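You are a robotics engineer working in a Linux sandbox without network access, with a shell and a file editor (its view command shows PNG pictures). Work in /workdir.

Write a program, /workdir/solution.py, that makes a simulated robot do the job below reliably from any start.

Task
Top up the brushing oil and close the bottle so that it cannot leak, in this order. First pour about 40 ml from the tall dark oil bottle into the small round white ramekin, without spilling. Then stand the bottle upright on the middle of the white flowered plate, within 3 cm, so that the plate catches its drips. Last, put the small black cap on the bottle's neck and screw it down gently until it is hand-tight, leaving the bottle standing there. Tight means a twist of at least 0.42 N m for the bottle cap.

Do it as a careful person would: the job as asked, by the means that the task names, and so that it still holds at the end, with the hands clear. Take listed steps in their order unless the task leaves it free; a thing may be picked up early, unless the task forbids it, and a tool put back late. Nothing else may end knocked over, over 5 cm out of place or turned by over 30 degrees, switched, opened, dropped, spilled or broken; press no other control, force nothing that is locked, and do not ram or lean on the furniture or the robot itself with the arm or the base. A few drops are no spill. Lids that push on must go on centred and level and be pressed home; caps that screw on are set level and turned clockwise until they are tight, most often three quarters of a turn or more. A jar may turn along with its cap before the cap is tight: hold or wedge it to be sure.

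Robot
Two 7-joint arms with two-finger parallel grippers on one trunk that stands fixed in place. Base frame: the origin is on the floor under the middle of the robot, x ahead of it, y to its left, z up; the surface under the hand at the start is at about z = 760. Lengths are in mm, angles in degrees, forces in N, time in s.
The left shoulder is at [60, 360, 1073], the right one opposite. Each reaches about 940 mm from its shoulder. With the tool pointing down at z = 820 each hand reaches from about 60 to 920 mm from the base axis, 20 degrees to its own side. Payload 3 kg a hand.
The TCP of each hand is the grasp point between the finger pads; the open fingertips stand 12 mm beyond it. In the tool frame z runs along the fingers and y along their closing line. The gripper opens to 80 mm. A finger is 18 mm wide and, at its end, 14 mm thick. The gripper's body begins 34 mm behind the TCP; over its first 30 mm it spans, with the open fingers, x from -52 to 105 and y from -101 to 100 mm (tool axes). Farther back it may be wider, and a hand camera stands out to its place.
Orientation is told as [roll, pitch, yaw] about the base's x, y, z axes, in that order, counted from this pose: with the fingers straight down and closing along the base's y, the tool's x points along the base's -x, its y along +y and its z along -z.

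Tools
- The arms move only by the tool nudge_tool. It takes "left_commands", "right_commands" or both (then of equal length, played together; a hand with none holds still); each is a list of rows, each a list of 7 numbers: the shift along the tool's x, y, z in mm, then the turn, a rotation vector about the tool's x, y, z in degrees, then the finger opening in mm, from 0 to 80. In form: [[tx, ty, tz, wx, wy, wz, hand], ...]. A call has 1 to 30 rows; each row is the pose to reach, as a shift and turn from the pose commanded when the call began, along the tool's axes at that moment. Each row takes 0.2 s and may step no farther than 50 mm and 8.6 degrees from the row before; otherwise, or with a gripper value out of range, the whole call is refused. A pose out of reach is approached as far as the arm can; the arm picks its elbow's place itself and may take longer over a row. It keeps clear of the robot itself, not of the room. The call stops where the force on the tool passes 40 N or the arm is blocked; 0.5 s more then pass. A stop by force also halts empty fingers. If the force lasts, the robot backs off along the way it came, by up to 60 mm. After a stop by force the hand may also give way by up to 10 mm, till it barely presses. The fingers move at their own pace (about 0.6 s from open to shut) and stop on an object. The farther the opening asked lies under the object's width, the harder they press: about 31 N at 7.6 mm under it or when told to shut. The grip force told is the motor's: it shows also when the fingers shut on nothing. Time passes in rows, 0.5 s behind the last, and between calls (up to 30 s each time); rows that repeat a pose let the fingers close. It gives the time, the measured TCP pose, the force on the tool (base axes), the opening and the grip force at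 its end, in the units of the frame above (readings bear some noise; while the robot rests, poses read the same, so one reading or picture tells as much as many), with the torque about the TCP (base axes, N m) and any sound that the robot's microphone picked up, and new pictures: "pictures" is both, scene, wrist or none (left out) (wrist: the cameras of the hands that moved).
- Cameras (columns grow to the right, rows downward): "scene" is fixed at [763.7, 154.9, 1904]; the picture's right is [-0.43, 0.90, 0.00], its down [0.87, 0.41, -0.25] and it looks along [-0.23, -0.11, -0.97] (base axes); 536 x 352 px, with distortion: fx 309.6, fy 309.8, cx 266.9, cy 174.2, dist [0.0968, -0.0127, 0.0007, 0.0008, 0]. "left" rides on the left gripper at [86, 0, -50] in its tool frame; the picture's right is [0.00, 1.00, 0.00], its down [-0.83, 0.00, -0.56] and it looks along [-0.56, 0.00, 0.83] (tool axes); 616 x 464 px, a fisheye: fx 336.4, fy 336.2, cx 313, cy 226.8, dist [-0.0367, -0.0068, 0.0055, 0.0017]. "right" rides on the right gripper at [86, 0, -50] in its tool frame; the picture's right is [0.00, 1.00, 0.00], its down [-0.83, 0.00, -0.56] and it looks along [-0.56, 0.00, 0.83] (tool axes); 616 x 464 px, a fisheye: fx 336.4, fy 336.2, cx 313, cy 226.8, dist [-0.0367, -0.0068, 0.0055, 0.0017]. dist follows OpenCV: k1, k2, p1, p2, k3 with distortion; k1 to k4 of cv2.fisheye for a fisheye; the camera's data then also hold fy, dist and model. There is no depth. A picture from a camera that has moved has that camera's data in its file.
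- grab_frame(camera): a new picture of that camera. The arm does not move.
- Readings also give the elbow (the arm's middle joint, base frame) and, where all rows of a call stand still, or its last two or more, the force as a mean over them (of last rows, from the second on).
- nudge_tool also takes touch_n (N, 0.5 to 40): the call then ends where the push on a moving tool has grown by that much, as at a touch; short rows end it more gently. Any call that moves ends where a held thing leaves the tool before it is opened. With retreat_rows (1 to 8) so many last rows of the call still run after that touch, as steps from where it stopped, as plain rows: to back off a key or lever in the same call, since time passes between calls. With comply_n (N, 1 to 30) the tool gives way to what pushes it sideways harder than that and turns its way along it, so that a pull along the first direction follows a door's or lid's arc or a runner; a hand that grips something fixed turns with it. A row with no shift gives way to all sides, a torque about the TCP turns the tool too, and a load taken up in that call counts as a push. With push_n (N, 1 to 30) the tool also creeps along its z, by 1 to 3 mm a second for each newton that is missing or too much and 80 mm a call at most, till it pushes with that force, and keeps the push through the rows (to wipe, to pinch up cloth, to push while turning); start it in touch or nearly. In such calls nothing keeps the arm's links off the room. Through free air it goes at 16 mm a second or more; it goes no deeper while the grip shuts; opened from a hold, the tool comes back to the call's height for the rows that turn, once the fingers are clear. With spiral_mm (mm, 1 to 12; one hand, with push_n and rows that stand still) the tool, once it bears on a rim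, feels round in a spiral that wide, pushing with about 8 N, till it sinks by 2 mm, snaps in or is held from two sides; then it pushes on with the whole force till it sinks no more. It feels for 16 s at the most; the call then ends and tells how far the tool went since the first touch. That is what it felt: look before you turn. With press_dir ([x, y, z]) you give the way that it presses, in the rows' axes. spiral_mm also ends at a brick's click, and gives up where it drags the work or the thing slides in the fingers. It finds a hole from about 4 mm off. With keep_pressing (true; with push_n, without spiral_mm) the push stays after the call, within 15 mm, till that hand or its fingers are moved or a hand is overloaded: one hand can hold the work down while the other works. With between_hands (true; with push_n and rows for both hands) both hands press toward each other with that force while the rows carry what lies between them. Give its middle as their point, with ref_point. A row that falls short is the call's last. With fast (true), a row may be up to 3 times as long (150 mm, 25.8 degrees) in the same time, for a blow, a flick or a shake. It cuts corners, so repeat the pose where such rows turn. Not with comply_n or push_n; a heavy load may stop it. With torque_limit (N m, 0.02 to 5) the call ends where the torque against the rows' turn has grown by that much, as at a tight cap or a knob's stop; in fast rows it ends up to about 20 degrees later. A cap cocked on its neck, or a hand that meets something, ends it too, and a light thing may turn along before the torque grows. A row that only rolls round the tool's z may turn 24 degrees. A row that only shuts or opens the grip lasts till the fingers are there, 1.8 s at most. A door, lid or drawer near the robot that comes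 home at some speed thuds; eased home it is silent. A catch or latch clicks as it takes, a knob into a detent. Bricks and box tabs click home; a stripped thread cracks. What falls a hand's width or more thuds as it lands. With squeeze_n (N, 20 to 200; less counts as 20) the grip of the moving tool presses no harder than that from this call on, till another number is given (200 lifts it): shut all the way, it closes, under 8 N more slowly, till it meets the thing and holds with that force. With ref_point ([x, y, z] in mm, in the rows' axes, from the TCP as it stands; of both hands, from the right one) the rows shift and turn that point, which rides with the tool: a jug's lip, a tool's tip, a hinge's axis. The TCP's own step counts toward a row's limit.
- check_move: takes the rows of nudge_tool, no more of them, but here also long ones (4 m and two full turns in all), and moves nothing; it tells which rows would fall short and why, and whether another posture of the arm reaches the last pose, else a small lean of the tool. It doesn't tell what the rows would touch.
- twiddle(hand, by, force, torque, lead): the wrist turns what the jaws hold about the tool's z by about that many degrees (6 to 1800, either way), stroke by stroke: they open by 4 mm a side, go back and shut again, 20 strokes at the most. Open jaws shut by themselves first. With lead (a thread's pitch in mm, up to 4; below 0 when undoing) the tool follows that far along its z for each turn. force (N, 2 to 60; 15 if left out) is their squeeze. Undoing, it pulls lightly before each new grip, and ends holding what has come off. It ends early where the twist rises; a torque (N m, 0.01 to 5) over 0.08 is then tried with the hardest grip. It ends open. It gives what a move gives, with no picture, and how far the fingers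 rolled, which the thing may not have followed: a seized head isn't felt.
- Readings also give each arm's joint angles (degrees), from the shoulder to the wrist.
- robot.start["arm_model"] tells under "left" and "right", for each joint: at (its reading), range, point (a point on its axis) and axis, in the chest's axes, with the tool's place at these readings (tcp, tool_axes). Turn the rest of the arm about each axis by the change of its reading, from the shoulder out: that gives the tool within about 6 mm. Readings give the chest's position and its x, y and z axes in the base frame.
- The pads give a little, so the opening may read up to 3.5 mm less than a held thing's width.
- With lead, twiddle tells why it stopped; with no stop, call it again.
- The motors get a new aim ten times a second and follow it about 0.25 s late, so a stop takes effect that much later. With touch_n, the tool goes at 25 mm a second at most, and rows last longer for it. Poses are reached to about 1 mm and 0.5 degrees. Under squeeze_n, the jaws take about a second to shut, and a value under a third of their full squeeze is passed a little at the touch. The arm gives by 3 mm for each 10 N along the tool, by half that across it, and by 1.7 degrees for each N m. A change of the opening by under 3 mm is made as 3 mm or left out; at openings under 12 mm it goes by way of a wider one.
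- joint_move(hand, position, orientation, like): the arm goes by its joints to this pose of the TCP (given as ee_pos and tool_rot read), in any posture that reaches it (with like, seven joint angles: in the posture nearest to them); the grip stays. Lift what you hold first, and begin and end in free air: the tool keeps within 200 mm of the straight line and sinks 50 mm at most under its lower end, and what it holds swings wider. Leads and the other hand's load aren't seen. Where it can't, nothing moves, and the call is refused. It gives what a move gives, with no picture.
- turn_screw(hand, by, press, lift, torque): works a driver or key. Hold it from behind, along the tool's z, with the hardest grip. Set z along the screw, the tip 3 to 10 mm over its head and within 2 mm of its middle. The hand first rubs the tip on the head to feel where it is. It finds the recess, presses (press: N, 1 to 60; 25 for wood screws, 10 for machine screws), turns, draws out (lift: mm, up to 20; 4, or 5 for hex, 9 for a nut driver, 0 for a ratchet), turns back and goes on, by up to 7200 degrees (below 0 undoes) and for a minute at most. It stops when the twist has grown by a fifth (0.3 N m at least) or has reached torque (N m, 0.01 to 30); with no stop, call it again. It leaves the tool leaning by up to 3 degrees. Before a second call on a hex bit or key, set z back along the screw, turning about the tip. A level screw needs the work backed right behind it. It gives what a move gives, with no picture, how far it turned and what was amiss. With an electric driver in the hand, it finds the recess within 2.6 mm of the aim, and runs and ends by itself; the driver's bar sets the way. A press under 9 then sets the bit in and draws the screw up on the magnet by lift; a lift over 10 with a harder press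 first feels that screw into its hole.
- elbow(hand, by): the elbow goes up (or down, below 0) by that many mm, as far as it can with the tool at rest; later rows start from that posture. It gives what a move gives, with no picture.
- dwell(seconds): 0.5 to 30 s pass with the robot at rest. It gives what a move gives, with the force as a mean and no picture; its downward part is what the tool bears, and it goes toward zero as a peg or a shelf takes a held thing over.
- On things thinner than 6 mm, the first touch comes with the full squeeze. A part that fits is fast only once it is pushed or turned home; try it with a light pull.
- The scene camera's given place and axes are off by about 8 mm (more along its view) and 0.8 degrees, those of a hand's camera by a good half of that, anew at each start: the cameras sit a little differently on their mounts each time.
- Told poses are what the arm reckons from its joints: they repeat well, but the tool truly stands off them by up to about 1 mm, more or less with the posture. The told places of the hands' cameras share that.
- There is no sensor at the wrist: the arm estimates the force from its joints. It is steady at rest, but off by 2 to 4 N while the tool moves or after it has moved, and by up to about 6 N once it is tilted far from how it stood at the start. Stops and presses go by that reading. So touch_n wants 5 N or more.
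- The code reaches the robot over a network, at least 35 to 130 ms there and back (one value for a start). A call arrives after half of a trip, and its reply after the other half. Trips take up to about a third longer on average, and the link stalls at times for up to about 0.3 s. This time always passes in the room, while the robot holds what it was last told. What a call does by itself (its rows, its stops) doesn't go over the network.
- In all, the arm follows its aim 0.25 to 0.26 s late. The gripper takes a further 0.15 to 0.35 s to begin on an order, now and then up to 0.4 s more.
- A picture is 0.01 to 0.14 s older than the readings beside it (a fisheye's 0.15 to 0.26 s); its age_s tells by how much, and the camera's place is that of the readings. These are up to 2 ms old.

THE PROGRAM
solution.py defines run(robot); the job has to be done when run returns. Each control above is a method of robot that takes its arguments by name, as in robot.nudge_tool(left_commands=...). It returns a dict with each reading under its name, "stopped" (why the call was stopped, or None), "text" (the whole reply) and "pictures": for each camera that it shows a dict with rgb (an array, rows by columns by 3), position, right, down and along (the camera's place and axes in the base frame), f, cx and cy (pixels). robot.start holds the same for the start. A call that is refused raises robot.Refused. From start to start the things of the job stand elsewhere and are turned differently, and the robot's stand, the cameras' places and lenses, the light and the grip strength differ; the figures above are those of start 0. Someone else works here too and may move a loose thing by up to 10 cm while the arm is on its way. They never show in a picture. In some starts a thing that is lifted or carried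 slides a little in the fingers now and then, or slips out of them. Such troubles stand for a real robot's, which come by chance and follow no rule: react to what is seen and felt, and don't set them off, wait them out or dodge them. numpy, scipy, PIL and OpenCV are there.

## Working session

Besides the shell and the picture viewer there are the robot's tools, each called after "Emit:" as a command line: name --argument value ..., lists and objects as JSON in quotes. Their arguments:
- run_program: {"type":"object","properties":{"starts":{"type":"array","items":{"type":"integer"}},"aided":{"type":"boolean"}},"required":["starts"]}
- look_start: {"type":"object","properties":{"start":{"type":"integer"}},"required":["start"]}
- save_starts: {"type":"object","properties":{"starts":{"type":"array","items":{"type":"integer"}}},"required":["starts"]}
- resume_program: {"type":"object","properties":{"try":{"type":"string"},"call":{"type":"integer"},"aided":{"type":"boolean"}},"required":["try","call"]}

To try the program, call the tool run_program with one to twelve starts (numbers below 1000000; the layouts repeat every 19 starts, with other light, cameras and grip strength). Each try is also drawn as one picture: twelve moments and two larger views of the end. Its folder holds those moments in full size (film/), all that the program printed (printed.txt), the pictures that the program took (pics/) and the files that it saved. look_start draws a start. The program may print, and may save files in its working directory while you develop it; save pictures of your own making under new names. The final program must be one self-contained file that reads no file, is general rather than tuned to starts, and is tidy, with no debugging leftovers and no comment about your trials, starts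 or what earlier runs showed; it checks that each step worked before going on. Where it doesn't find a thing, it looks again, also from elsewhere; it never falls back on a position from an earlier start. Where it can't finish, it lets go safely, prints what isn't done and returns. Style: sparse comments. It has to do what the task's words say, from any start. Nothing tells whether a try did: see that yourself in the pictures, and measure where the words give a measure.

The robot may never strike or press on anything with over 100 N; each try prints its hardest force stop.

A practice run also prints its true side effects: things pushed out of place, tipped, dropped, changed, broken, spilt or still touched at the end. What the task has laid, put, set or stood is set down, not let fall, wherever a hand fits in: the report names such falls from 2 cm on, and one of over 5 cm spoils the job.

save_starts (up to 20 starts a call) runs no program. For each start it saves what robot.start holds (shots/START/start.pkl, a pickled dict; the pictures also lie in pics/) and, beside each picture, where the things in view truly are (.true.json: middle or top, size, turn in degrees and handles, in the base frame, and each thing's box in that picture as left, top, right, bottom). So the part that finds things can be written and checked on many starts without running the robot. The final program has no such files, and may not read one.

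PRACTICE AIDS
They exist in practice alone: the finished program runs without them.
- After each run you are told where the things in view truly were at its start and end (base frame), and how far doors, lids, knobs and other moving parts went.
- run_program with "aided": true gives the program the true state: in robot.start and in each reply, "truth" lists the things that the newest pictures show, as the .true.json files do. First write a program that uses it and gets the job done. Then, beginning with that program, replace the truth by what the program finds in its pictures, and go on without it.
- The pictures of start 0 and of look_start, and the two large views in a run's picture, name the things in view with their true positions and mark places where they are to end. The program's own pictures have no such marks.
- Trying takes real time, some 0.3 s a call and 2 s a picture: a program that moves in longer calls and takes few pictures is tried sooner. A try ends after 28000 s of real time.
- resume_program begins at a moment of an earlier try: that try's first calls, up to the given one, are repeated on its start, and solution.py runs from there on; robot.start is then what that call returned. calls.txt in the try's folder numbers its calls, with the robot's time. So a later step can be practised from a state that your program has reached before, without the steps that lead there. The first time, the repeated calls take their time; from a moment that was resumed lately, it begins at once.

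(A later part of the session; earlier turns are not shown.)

View /workdir/tmp/left0.png

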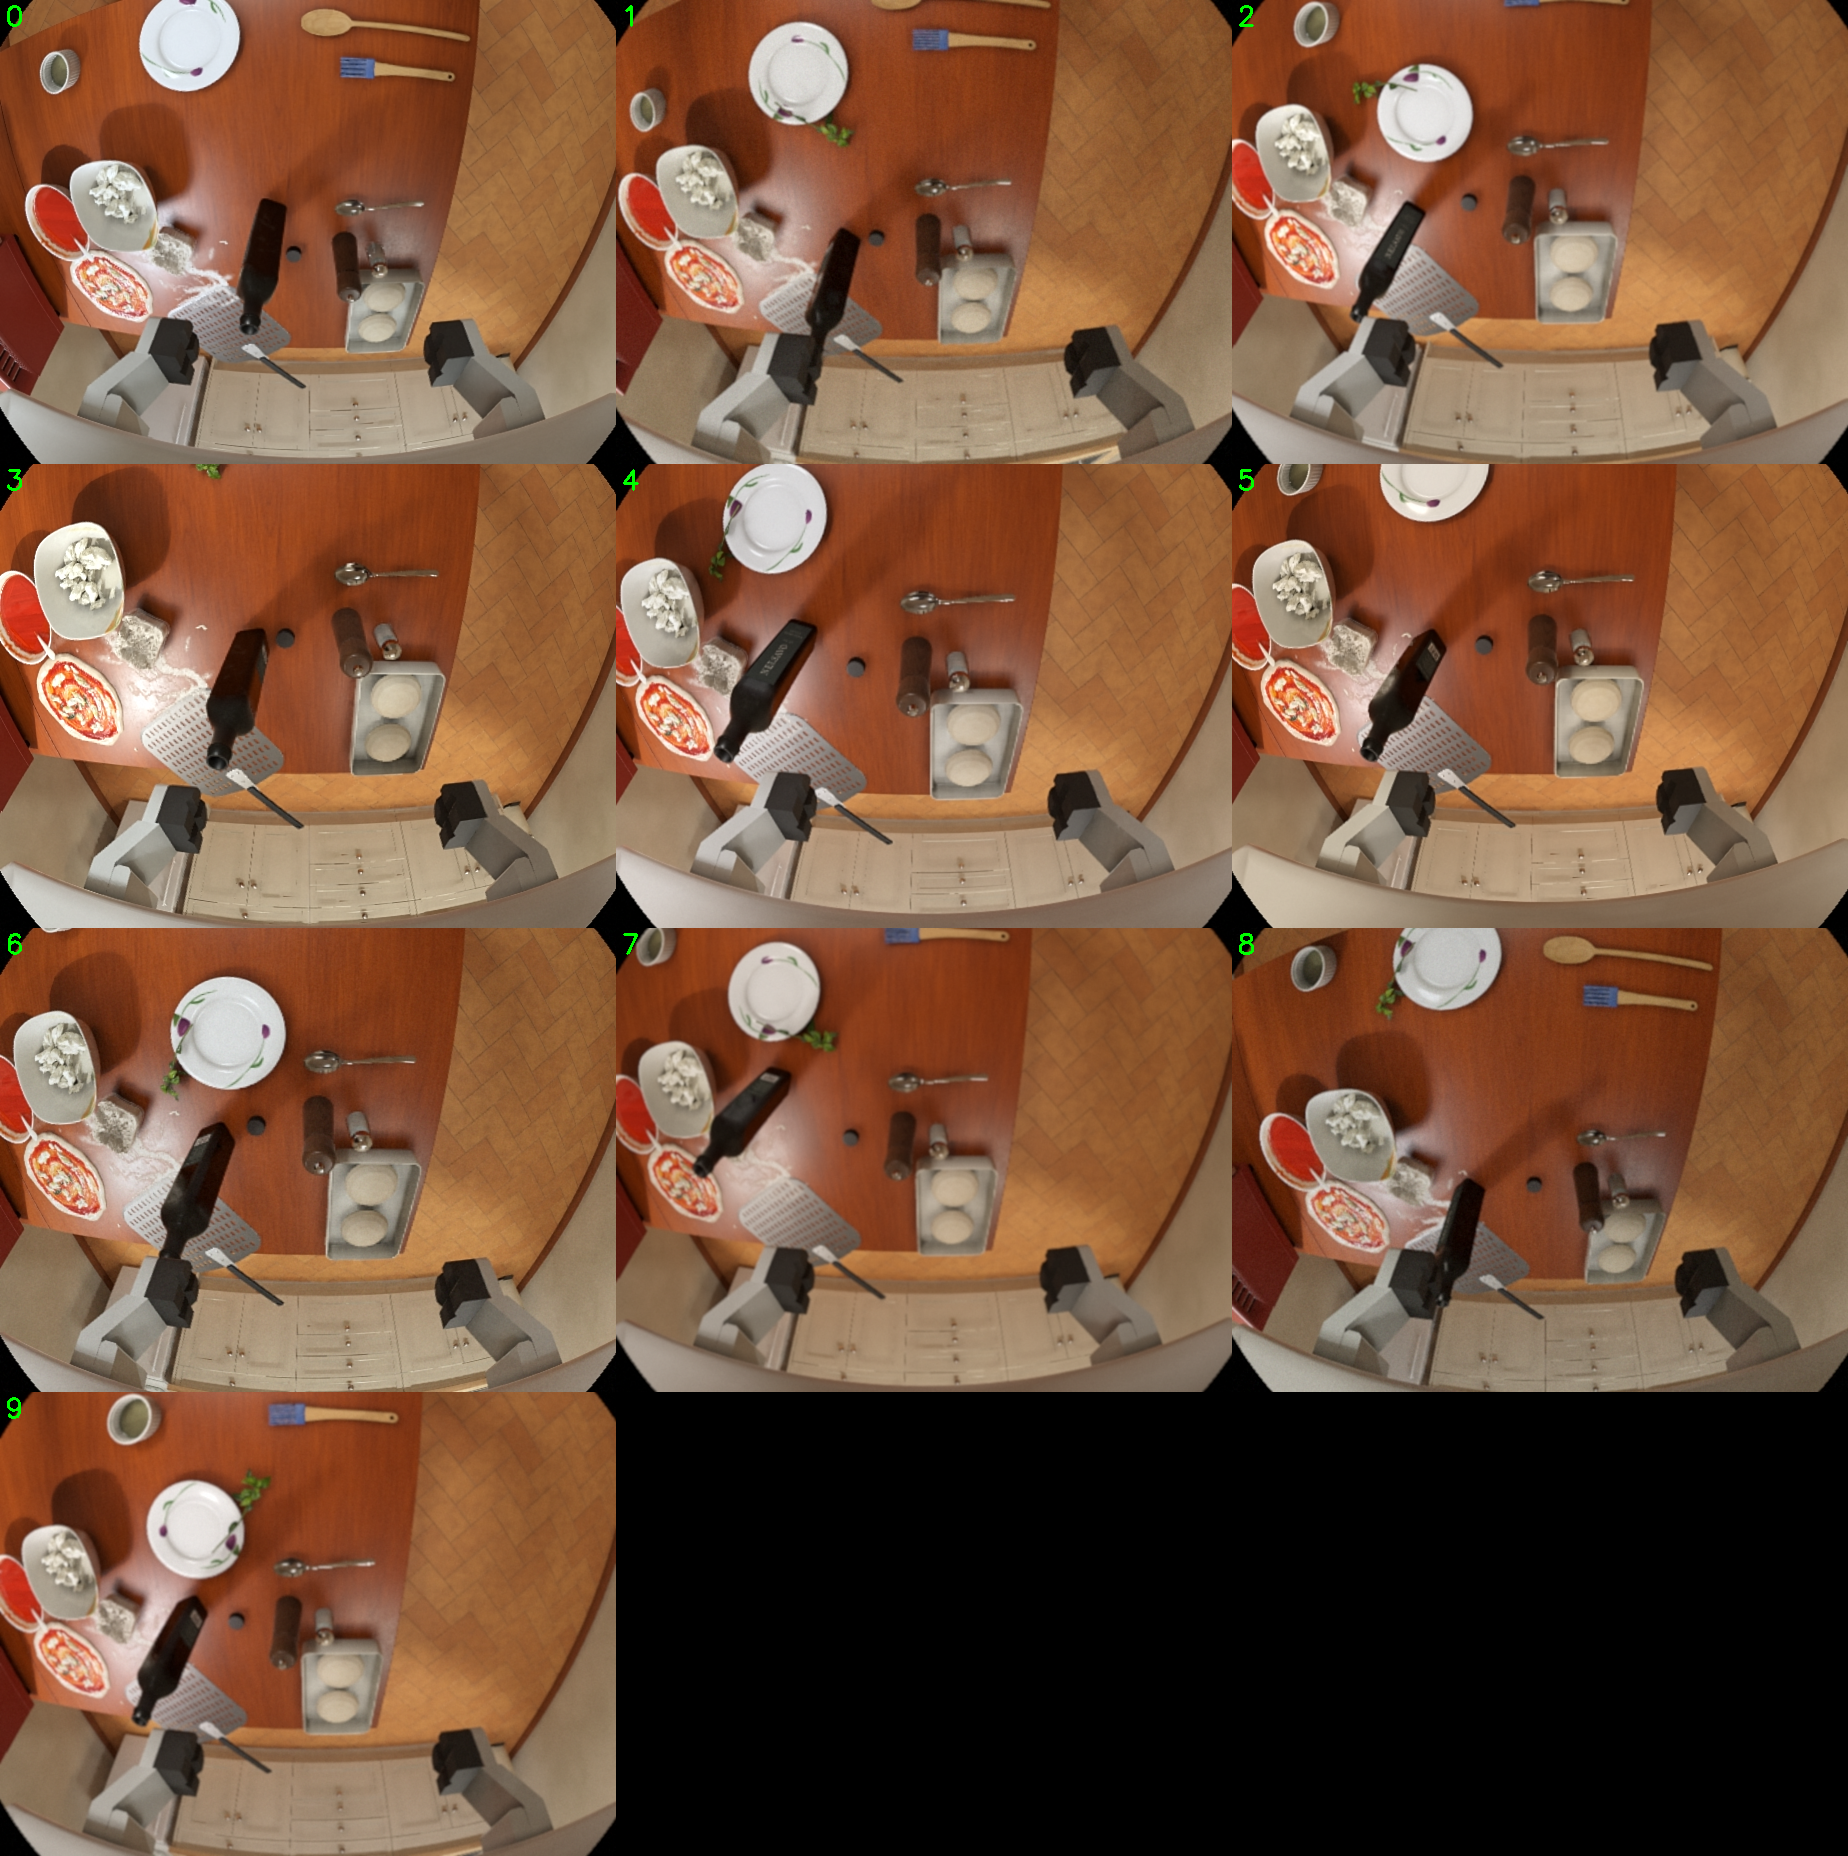

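```bash
mkdir -p /workdir/dev && cd /workdir && cat > dev/lib0.py <<'EOF'
import numpy as np, cv2, pickle, time
from scipy.spatial.transform import Rotation as Rot
np.set_printoptions(precision=2, suppress=True, linewidth=200)
R0 = np.diag([-1.0, 1.0, -1.0])
def rot(axis, deg): return Rot.from_euler(axis, deg, degrees=True).as_matrix()
def rpy_to_R(rpy): return Rot.from_euler('xyz', rpy, degrees=True).as_matrix() @ R0
def R_to_rpy(R): return Rot.from_matrix(R @ R0.T).as_euler('xyz', degrees=True)
def down(yaw=0, pitch=0): return rot('z', yaw) @ rot('y', pitch) @ R0
def side(heading, tilt=0): return rot('z', heading) @ rot('y', tilt) @ np.array([[0,0,1.],[0,-1,0],[1,0,0]])
class Bot:
    def __init__(s, robot):
        s.r = robot; s.last = robot.start
        s.grip = {h: (80.0 if robot.start[h+'_grasp_force'] < 5 else 0.0) for h in ('left','right')}
        s.log = []
    def rec(s, out, tag=''):
        if 'left_ee_pos' in out: s.last = out
        s.log.append((tag, {k: (v if k != 'pictures' else {c: {a: b for a, b in p.items()} for c, p in v.items()}) for k, v in out.items()}))
        return out
    def save(s): pickle.dump(s.log, open('log.pkl', 'wb'))
    def pose(s, h): return np.array(s.last[h+'_ee_pos']), rpy_to_R(s.last[h+'_tool_rot'])
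    def path(s, h, poses, grip=None, v=45, w=8, tag='', hold=0, **kw):
        if grip is not None: s.grip[h] = grip
        pts = []; p0, Ra = s.pose(h)
        for p, R in poses:
            p = np.array(p, float); rv = Rot.from_matrix(Ra.T @ R).as_rotvec()
            n = max(1, int(np.ceil(max(np.linalg.norm(p-p0)/v, np.degrees(np.linalg.norm(rv))/w))))
            for i in range(1, n+1): pts.append((p0+(p-p0)*i/n, Ra @ Rot.from_rotvec(rv*i/n).as_matrix()))
            p0, Ra = p, R
        pts += [pts[-1]]*hold
        pics = kw.pop('pictures', None)
        while pts:
            chunk, pts = pts[:30], pts[30:]
            p0, Ra = s.pose(h)
            rows = [[*map(float, Ra.T @ (p-p0)), *map(float, Rot.from_matrix(Ra.T @ R).as_rotvec(degrees=True)), s.grip[h]] for p, R in chunk]
            k = dict(kw)
            if pics and not pts: k['pictures'] = pics
            out = s.rec(s.r.nudge_tool(**{h+'_commands': rows}, **k), tag)
            if out['stopped']:
                print('STOP', tag, out['stopped']); break
        return out
    def move(s, h, p, R=None, **kw): return s.path(h, [(p, s.pose(h)[1] if R is None else R)], **kw)
    def show(s, h, tag=''):
        o = s.last
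        print(tag, o['clock'], o[h+'_ee_pos'], o[h+'_tool_rot'], 'F', o[h+'_contact_force'], 'T', o[h+'_torque'], 'w', o[h+'_gripper_width'], o[h+'_grasp_force'], 'q', o[h+'_joint angles'])
def look_pose(target, R, dist):
    along = R @ np.array([-0.5625, 0, 0.8268])
    return np.array(target, float) - along*dist - R @ np.array([86, 0, -50.])
EOF
cat > dev/e1.py <<'EOF'
def run(robot):
    b = Bot(robot)
    print(robot.start.get('truth'))
    print([m for m in dir(robot) if not m.startswith('_')])
    bot = np.array([745,185,1066.])
    o = b.move('left', bot+[0,0,70], down(0), pictures='wrist', tag='top0'); print(o['text']); print(o.keys()); print(o.get('truth'))
    o = b.move('left', bot+[0,0,30], down(0), pictures='wrist', tag='top1'); b.show('left')
    o = b.move('left', bot+[0,0,30], down(-90), pictures='wrist', tag='top2'); b.show('left')
    o = b.move('left', bot+[-150,0,60], down(0,-20), pictures='wrist', tag='top3'); b.show('left')
    o = b.move('left', bot+[-250,0,-20], down(0,-20), pictures='wrist', tag='side'); b.show('left')
    o = b.move('left', bot+[-60,0,-10], down(0,-35), pictures='wrist', tag='neck'); b.show('left')
    o = b.move('left', [500,300,1150], down(0,0), pictures='both', tag='back'); b.show('left')
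    ram = np.array([384,-246,790.])
    for yaw,pitch,d in [(0,30,250),(0,0,200),(0,0,140),(90,0,140),(90,-15,180)]:
        R = down(yaw,pitch)
        o = b.move('right', look_pose(ram,R,d), R, pictures='wrist', tag='ram'); b.show('right')
    R = down(90,20)
    o = b.move('right', look_pose([385,54,765],R,300), R, pictures='both', tag='plate'); b.show('right')
    o = b.rec(robot.grab_frame(camera='left')); print(o['text']); print(o.keys())
    o = b.rec(robot.dwell(seconds=1)); print(o['text']); print(o.keys())
    b.save()
EOF
cat dev/lib0.py dev/e1.py > solution.py
```

```text
(no output)
```

Emit:
run_program --starts '[0]' --aided true

```text
start 0: the program ran to its end; ended at 28 s after 15 calls; force stops 0; side effects: none; picture: runs/002_start0/film.png
truly, at the start (base frame, mm): olive oil bottle middle [745.0, 185.0, 913.0], turned -22.0 degrees; oil dish middle [384.0, -246.0, 783.0], turned 65.0 degrees; plate top [385.0, 54.0, 765.0], turned -171.0 degrees
truly, at the end (base frame, mm): olive oil bottle middle [745.0, 185.0, 913.0], turned -22.0 degrees; oil dish middle [384.0, -246.0, 783.0], turned 65.0 degrees; plate top [385.0, 54.0, 765.0], turned -171.0 degrees; flowered plate middle [385.0, 54.0, 769.0], turned -171.0 degrees; mozzarella piece middle [632.0, -145.0, 794.0], turned -80.0 degrees; mozzarella piece middle [649.0, -115.0, 790.0], turned -100.0 degrees; mozzarella piece middle [634.0, -169.0, 795.0], turned -87.0 degrees; mozzarella piece middle [653.0, -142.0, 791.0], turned -92.0 degrees; mozzarella crumb middle [689.0, -74.0, 773.0], turned -75.0 degrees; mozzarella piece middle [663.0, -135.0, 778.0], turned -104.0 degrees; square bowl middle [684.0, -135.0, 804.0], turned -90.0 degrees; mozzarella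 piece middle [671.0, -163.0, 801.0], turned -56.0 degrees; wooden spoon middle [370.0, 400.0, 768.0], turned -90.0 degrees; mozzarella piece middle [647.0, -185.0, 784.0], turned -98.0 degrees; pastry brush middle [450.0, 420.0, 766.0], turned -90.0 degrees; mozzarella piece middle [664.0, -192.0, 805.0], turned -89.0 degrees
07, 0.08] w 80.0 0.1 q [3.0, -20.8, 20.6, 149.5, -1.6, 31.6, 24.8]
 13.4 [685.4, 184.2, 1054.4] [0.2, -34.8, -0.1] F [-1.1, 0.5, -2.5] T [-0.09, -0.08, -0.12] w 80.0 0.0 q [-7.0, 8.3, 22.0, 122.7, -36.1, 19.0, 45.0]
 15.2 [500.3, 300.4, 1150.6] [-0.1, -0.4, -0.1] F [0.9, 1.8, 0.8] T [-0.15, 0.09, -0.02] w 80.0 0.1 q [-9.9, -21.8, 15.4, 128.9, 6.0, 71.9, 2.5]
 17.6 [413.9, -246.1, 953.4] [0.1, 30.1, 0.1] F [1.8, 1.8, -0.4] T [-0.21, 0.21, 0.05] w 80.0 0.1 q [15.3, -2.7, -0.9, 138.3, 7.4, 73.8, 10.3]
 18.9 [357.9, -245.7, 904.6] [0.1, -0.2, -0.2] F [0.5, 0.9, -0.4] T [-0.08, 0.13, -0.02] w 80.0 0.0 q [16.9, -21.5, 5.1, 170.3, 3.7, 31.0, 18.6]
 19.9 [391.7, -246.5, 856.3] [0.0, 0.2, -0.1] F [-0.6, 1.6, 1.2] T [-0.37, -0.13, -0.04] w 80.0 0.1 q [14.5, -5.3, 4.7, 165.0, 1.4, 20.5, 18.0]
 22.8 [383.5, -239.0, 855.2] [0.1, 0.1, 90.5] F [0.2, 2.0, 2.0] T [-0.31, -0.11, -0.09] w 80.0 0.1 q [23.2, -5.9, -2.9, 165.9, -1.0, 20.1, -69.2]
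 24.0 [383.5, -286.3, 882.2] [-0.1, -15.0, 89.7] F [1.9, 2.8, -0.2] T [-0.24, 0.24, -0.03] w 80.0 0.0 q [28.2, -15.0, -19.1, 169.0, 24.6, 24.4, -102.5]
 26.1 [384.9, 44.3, 978.9] [-0.1, 20.4, 90.0] F [-0.3, 0.2, -1.7] T [-0.17, -0.1, -0.08] w 80.0 0.0 q [34.2, 11.3, 21.8, 116.9, -16.4, 70.7, -25.8]
taken
dict_keys(['stopped', 'text', 'taken', 'truth', 'pictures'])
clock: 27.8
left_ee_pos: [500.3, 300.2, 1150.8]
left_tool_rot: [0.1, -0.1, 0.0]
left_contact_force: [-0.5, 2.7, 0.2]
left_mean force: [-0.47, 2.6, 0.09]
left_torque: [-0.09, 0.0, -0.07]
left_gripper_width: 80.0
left_grasp_force: 0.1
left_joint angles: [-9.9, -21.6, 15.5, 128.7, 5.8, 72.2, 2.7]
left_elbow: [21.8, 331.0, 1396.0]
right_ee_pos: [384.9, 44.5, 978.6]
right_tool_rot: [-0.1, 20.2, 90.0]
right_contact_force: [0.2, 1.4, -0.5]
right_mean force: [0.09, 1.4, -0.57]
right_torque: [-0.19, -0.04, -0.06]
right_gripper_width: 80.0
right_grasp_force: 0.1
right_joint angles: [34.2, 11.2, 21.8, 117.1, -16.2, 70.4, -25.9]
right_elbow: [156.0, -258.0, 1368.1]
chest position: [0.1, -0.1, 1072.9]
chest axes: [[1.0, 0.0, 0.0], [0.0, 1.0, 0.0], [0.0, 0.0, 1.0]]
dict_keys(['stopped', 'text', 'clock', 'left_ee_pos', 'left_tool_rot', 'left_contact_force', 'left_mean force', 'left_torque', 'left_gripper_width', 'left_grasp_force', 'left_joint angles', 'left_elbow', 'right_ee_pos', 'right_tool_rot', 'right_contact_force', 'right_mean force', 'right_torque', 'right_gripper_width', 'right_grasp_force', 'right_joint angles', 'right_elbow', 'chest position', 'chest axes', 'truth', 'pictures'])
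```

```bash
cd /workdir && ls -R runs/002_start0 | head -80; head -c 5000 runs/002_start0/printed.txt; cat runs/002_start0/calls.txt | cut -c1-200
cat > dev/mont.py <<'EOF'
import sys, glob, cv2, numpy as np, os
def mont(files, out, cols=3, scale=1.0):
    ims=[]
    for f in files:
        im=cv2.imread(f) if isinstance(f,str) else f
        if isinstance(f,str):
            c=np.zeros((464,616,3),np.uint8); c[:im.shape[0],:im.shape[1]]=im[:464,:616]; im=c
            cv2.putText(im,os.path.basename(f)[:-4],(5,20),0,0.6,(0,255,0),1)
        ims.append(cv2.resize(im,None,fx=scale,fy=scale,interpolation=cv2.INTER_AREA if scale<1 else cv2.INTER_CUBIC))
    while len(ims)%cols: ims.append(np.zeros_like(ims[0]))
    cv2.imwrite(out,np.vstack([np.hstack(ims[i:i+cols]) for i in range(0,len(ims),cols)]))
if __name__=='__main__':
    mont(sys.argv[4:], sys.argv[1], int(sys.argv[2]), float(sys.argv[3]))
EOF
python3 dev/mont.py tmp/m.png 3 1 runs/002_start0/pics/*left.png; python3 dev/mont.py tmp/m2.png 3 1 runs/002_start0/pics/*right.png
```

```text
runs/002_start0:
calls.txt
film
film.png
log.pkl
pics
printed.txt
solution.py

runs/002_start0/film:
00_0s.png
01_7s.png
02_7s.png
03_13s.png
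04_13s.png
05_15s.png
06_15s.png
07_23s.png
08_23s.png
09_26s.png
10_26s.png
11_28s.png

runs/002_start0/pics:
000_left.json
000_left.png
000_right.json
000_right.png
000_scene.json
000_scene.png
001_left.json
001_left.png
002_left.json
002_left.png
003_left.json
003_left.png
005_left.json
005_left.png
006_left.json
006_left.png
007_left.json
007_left.png
009_left.json
009_left.png
009_scene.json
009_scene.png
010_right.json
010_right.png
011_right.json
011_right.png
012_right.json
012_right.png
013_right.json
013_right.png
015_right.json
015_right.png
016_right.json
016_right.png
016_scene.json
016_scene.png
017_left.json
017_left.png
[{'name': 'olive oil bottle', 'centre': [745.0, 185.0, 913.0], 'size': [58.0, 58.0, 306.0], 'yaw': -22.0, 'tilt': 0, 'foot_top_z': [760.0, 1066.0]}, {'name': 'oil dish', 'centre': [384.0, -246.0, 783.0], 'size': [90.0, 88.0, 46.0], 'yaw': 65.0, 'tilt': 0, 'foot_top_z': [760.0, 806.0]}, {'name': 'plate', 'top': [385.0, 54.0, 765.0], 'size': [85.0, 85.0], 'yaw': -171.0}]
['Refused', 'start']
clock: 2.9
left_ee_pos: [744.3, 186.2, 1136.3]
left_tool_rot: [-0.1, -0.1, -0.1]
left_contact_force: [-0.4, 0.9, 0.8]
left_torque: [-0.17, 0.13, 0.03]
left_gripper_width: 80.0
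left_grasp_force: 0.0
left_joint angles: [8.3, 29.5, 8.6, 67.7, -4.2, 83.0, 16.3]
left_elbow: [282.0, 315.0, 1307.9]
right_ee_pos: [568.4, -106.8, 1297.9]
right_tool_rot: [0.0, 0.0, 0.0]
right_contact_force: [-0.7, 2.9, 0.0]
right_torque: [-0.43, -0.16, -0.09]
right_gripper_width: 80.0
right_grasp_force: 0.0
right_joint angles: [21.8, 4.5, 5.0, 79.3, -0.4, 96.2, 26.7]
right_elbow: [157.1, -314.1, 1382.2]
left joints allow a turn about the tool's z of: [240.0, -110.0]
chest position: [0.1, -0.1, 1072.9]
chest axes: [[1.0, 0.0, 0.0], [0.0, 1.0, 0.0], [0.0, 0.0, 1.0]]
dict_keys(['stopped', 'text', 'clock', 'left_ee_pos', 'left_tool_rot', 'left_contact_force', 'left_torque', 'left_gripper_width', 'left_grasp_force', 'left_joint angles', 'left_elbow', 'right_ee_pos', 'right_tool_rot', 'right_contact_force', 'right_torque', 'right_gripper_width', 'right_grasp_force', 'right_joint angles', 'right_elbow', "left joints allow a turn about the tool's z of", 'chest position', 'chest axes', 'truth', 'pictures'])
[{'name': 'olive oil bottle', 'centre': [745.0, 185.0, 913.0], 'size': [58.0, 58.0, 306.0], 'yaw': -22.0, 'tilt': 0, 'foot_top_z': [760.0, 1066.0]}, {'name': 'oil dish', 'centre': [384.0, -246.0, 783.0], 'size': [90.0, 88.0, 46.0], 'yaw': 65.0, 'tilt': 0, 'foot_top_z': [760.0, 806.0]}, {'name': 'plate', 'top': [385.0, 54.0, 765.0], 'size': [85.0, 85.0], 'yaw': -171.0}, {'name': 'pepper mill', 'centre': [820.0, 340.0, 850.0], 'size': [56.0, 56.0, 180.0], 'yaw': -90.0, 'tilt': 0, 'foot_top_z': [760.0, 940.0]}, {'name': 'bottle cap', 'centre': [850.0, 230.0, 769.0], 'size': [34.0, 33.0, 18.0], 'yaw': -90.0, 'tilt': 0, 'foot_top_z': [760.0, 778.0]}, {'name': 'salt shaker', 'centre': [840.0, 410.0, 804.0], 'size': [42.0, 42.0, 88.0], 'yaw': -90.0, 'tilt': 0, 'foot_top_z': [760.0,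 848.0]}, {'name': 'flour spoon', 'centre': [725.0, 410.0, 769.0], 'size': [189.0, 39.0, 18.0], 'yaw': -87.0, 'tilt': 0, 'foot_top_z': [760.0, 778.0], 'handles': [[724.0, 436.0, 768.0]]}, {'name': 'flour tub', 'centre': [831.0, -51.0, 786.0], 'size': [107.0, 109.0, 52.0], 'yaw': -122.0, 'tilt': 0, 'foot_top_z': [760.0, 812.0]}]
 4.4 [746.1, 184.3, 1095.5] [-0.1, -0.1, 0.0] F [0.5, 0.8, -2.0] T [-0.08, 0.27, 0.24] w 80.0 0.1 q [8.2, 29.7, 8.5, 73.5, -4.3, 77.1, 16.5]
 7.4 [744.3, 184.9, 1095.9] [-0.3, 0.3, -90.1] F [-1.1, -1.2, 0.4] T [0.14, -0.14, 0.02] w 80.0 0.0 q [-0.5, 30.8, 20.8, 73.3, -10.9, 78.2, -70.2]
 10.3 [595.2, 184.6, 1125.4] [-0.3, -20.2, 0.4] F [0.5, 0.2, -1.1] T [-0.02, 0.17, 0.02] w 80.0 0.1 q [-0.5, -9.2, 19.3, 126.5, -4.8, 43.1, 22.4]
 11.7 [494.5, 185.5, 1047.0] [0.1, -20.1, 0.0] F [-0.6, -0.1, -1.4] T [-0.25, -0.07, 0.08] w 80.0 0.1 q [3.0, -20.8, 20.6, 149.5, -1.6, 31.6, 24.8]
 13.4 [685.4, 184.2, 1054.4] [0.2, -34.8, -0.1] F [-1.1, 0.5, -2.5] T [-0.09, -0.08, -0.12] w 80.0 0.0 q [-7.0, 8.3, 22.0, 122.7, -36.1, 19.0, 45.0]
 15.2 [500.3, 300.4, 1150.6] [-0.1, -0.4, -0.1] F [0.9, 1.8, 0.8] T [-0.15, 0.09, -0.02] w 80.0 0.1 q [-9.9, -21.8, 15.4, 128.9, 6.0, 71.9, 2.5]
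 17.6 [413.9, -246.1, 953.4] [0.1, 30.1, 0.1] F [1.8, 1.8, -0.4] T [-0.21, 0.21, 0.05] w 80.0 0.1 q [15.3, -2.7, -0.9, 138.3, 7.4, 73.8, 10.3]
 18.9 [357.9, -245.7, 904.6] [0.1, -0.2, -0.2] F [0.5, 0.9, -0.4] T [-0.08, 0.13, -0.02] w 80.0 0.0 q [16.9, -21.5, 5.1, 170.3, 3.7, 31.0, 18.6]
 19.9 [391.7, -246.5, 856.3] [0.0, 0.2, -0.1] F [-0.6, 1.6, 1.2] T [-0.37, -0.13, -0.04] w 80.0 0.1 q [14.5, -5.3, 4.7, 165.0, 1.4, 20.5, 18.0]
 22.8 [383.5, -239.0, 855.2] [0.1, 0.1, 90.5] F [0.2, 2.0, 2.0] T [-0.31, -0.11, -0.09] w 80.0 0.1 q [23.2, -5.9, -2.9, 165.9, -1.0, 20.1, -69.2]
 24.0 [383.5, -286.3, 882.2] [-0.1, -15.0, 89.7] F [1.9, 2.8, -0.2] T [-0.24, 0.24, -0.03] w 80.0 0.0 q [28.2, -15.0, -19.1, 169.0, 24.6, 24.4, -102.5]
 26.1 [384.9, 44.3, 978.9] [-0.1, 20.4, 90.0] F [-0.3, 0.2, -1.7] T [-0.17, -0.1, -0.08] w 80.0 0.0 q [34.2, 11.3, 21.8, 116.9, -16.4, 70.7, -25.8]
taken
dict_keys(['stopped', 'text', 'taken', 'truth', 'pictures'])
clock: 27.8
left_ee_pos: [500.3, 300.2, 1150.8]
left_tool_rot: [0.1, -0.1, 0.0]
left_contact_force: [-0.5, 2.7, 0.2]
left_mean force: [-0.47, 2.6, 0.09]
left_torque: [-0.09, 0.0, -0.07]
left_gripper_width: 80.0
left_grasp_force: 0.1
left_joint angles: [-9.9, -21.6, 15.5, 128.7, 5.8, 72.2, 2.7]
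left_elbow: [21.8, 331.0, 1396.0]
right_ee_pos: [384.9, 44.5, 978.6]
right_tool_rot: [-0.1, 20.2, 90.0]
right_contact_force: [0.2, 1.4, -0.5]
right_mean force: [0.09, 1.4, -0.57]
right_1 2.9 s nudge_tool
2 4.4 s nudge_tool
3 7.4 s nudge_tool
4 10.3 s nudge_tool
5 11.7 s nudge_tool
6 13.4 s nudge_tool
7 15.2 s nudge_tool
8 17.6 s nudge_tool
9 18.9 s nudge_tool
10 19.9 s nudge_tool
11 22.8 s nudge_tool
12 24.0 s nudge_tool
13 26.1 s nudge_tool
14 26.2 s grab_frame
15 27.8 s dwell
```

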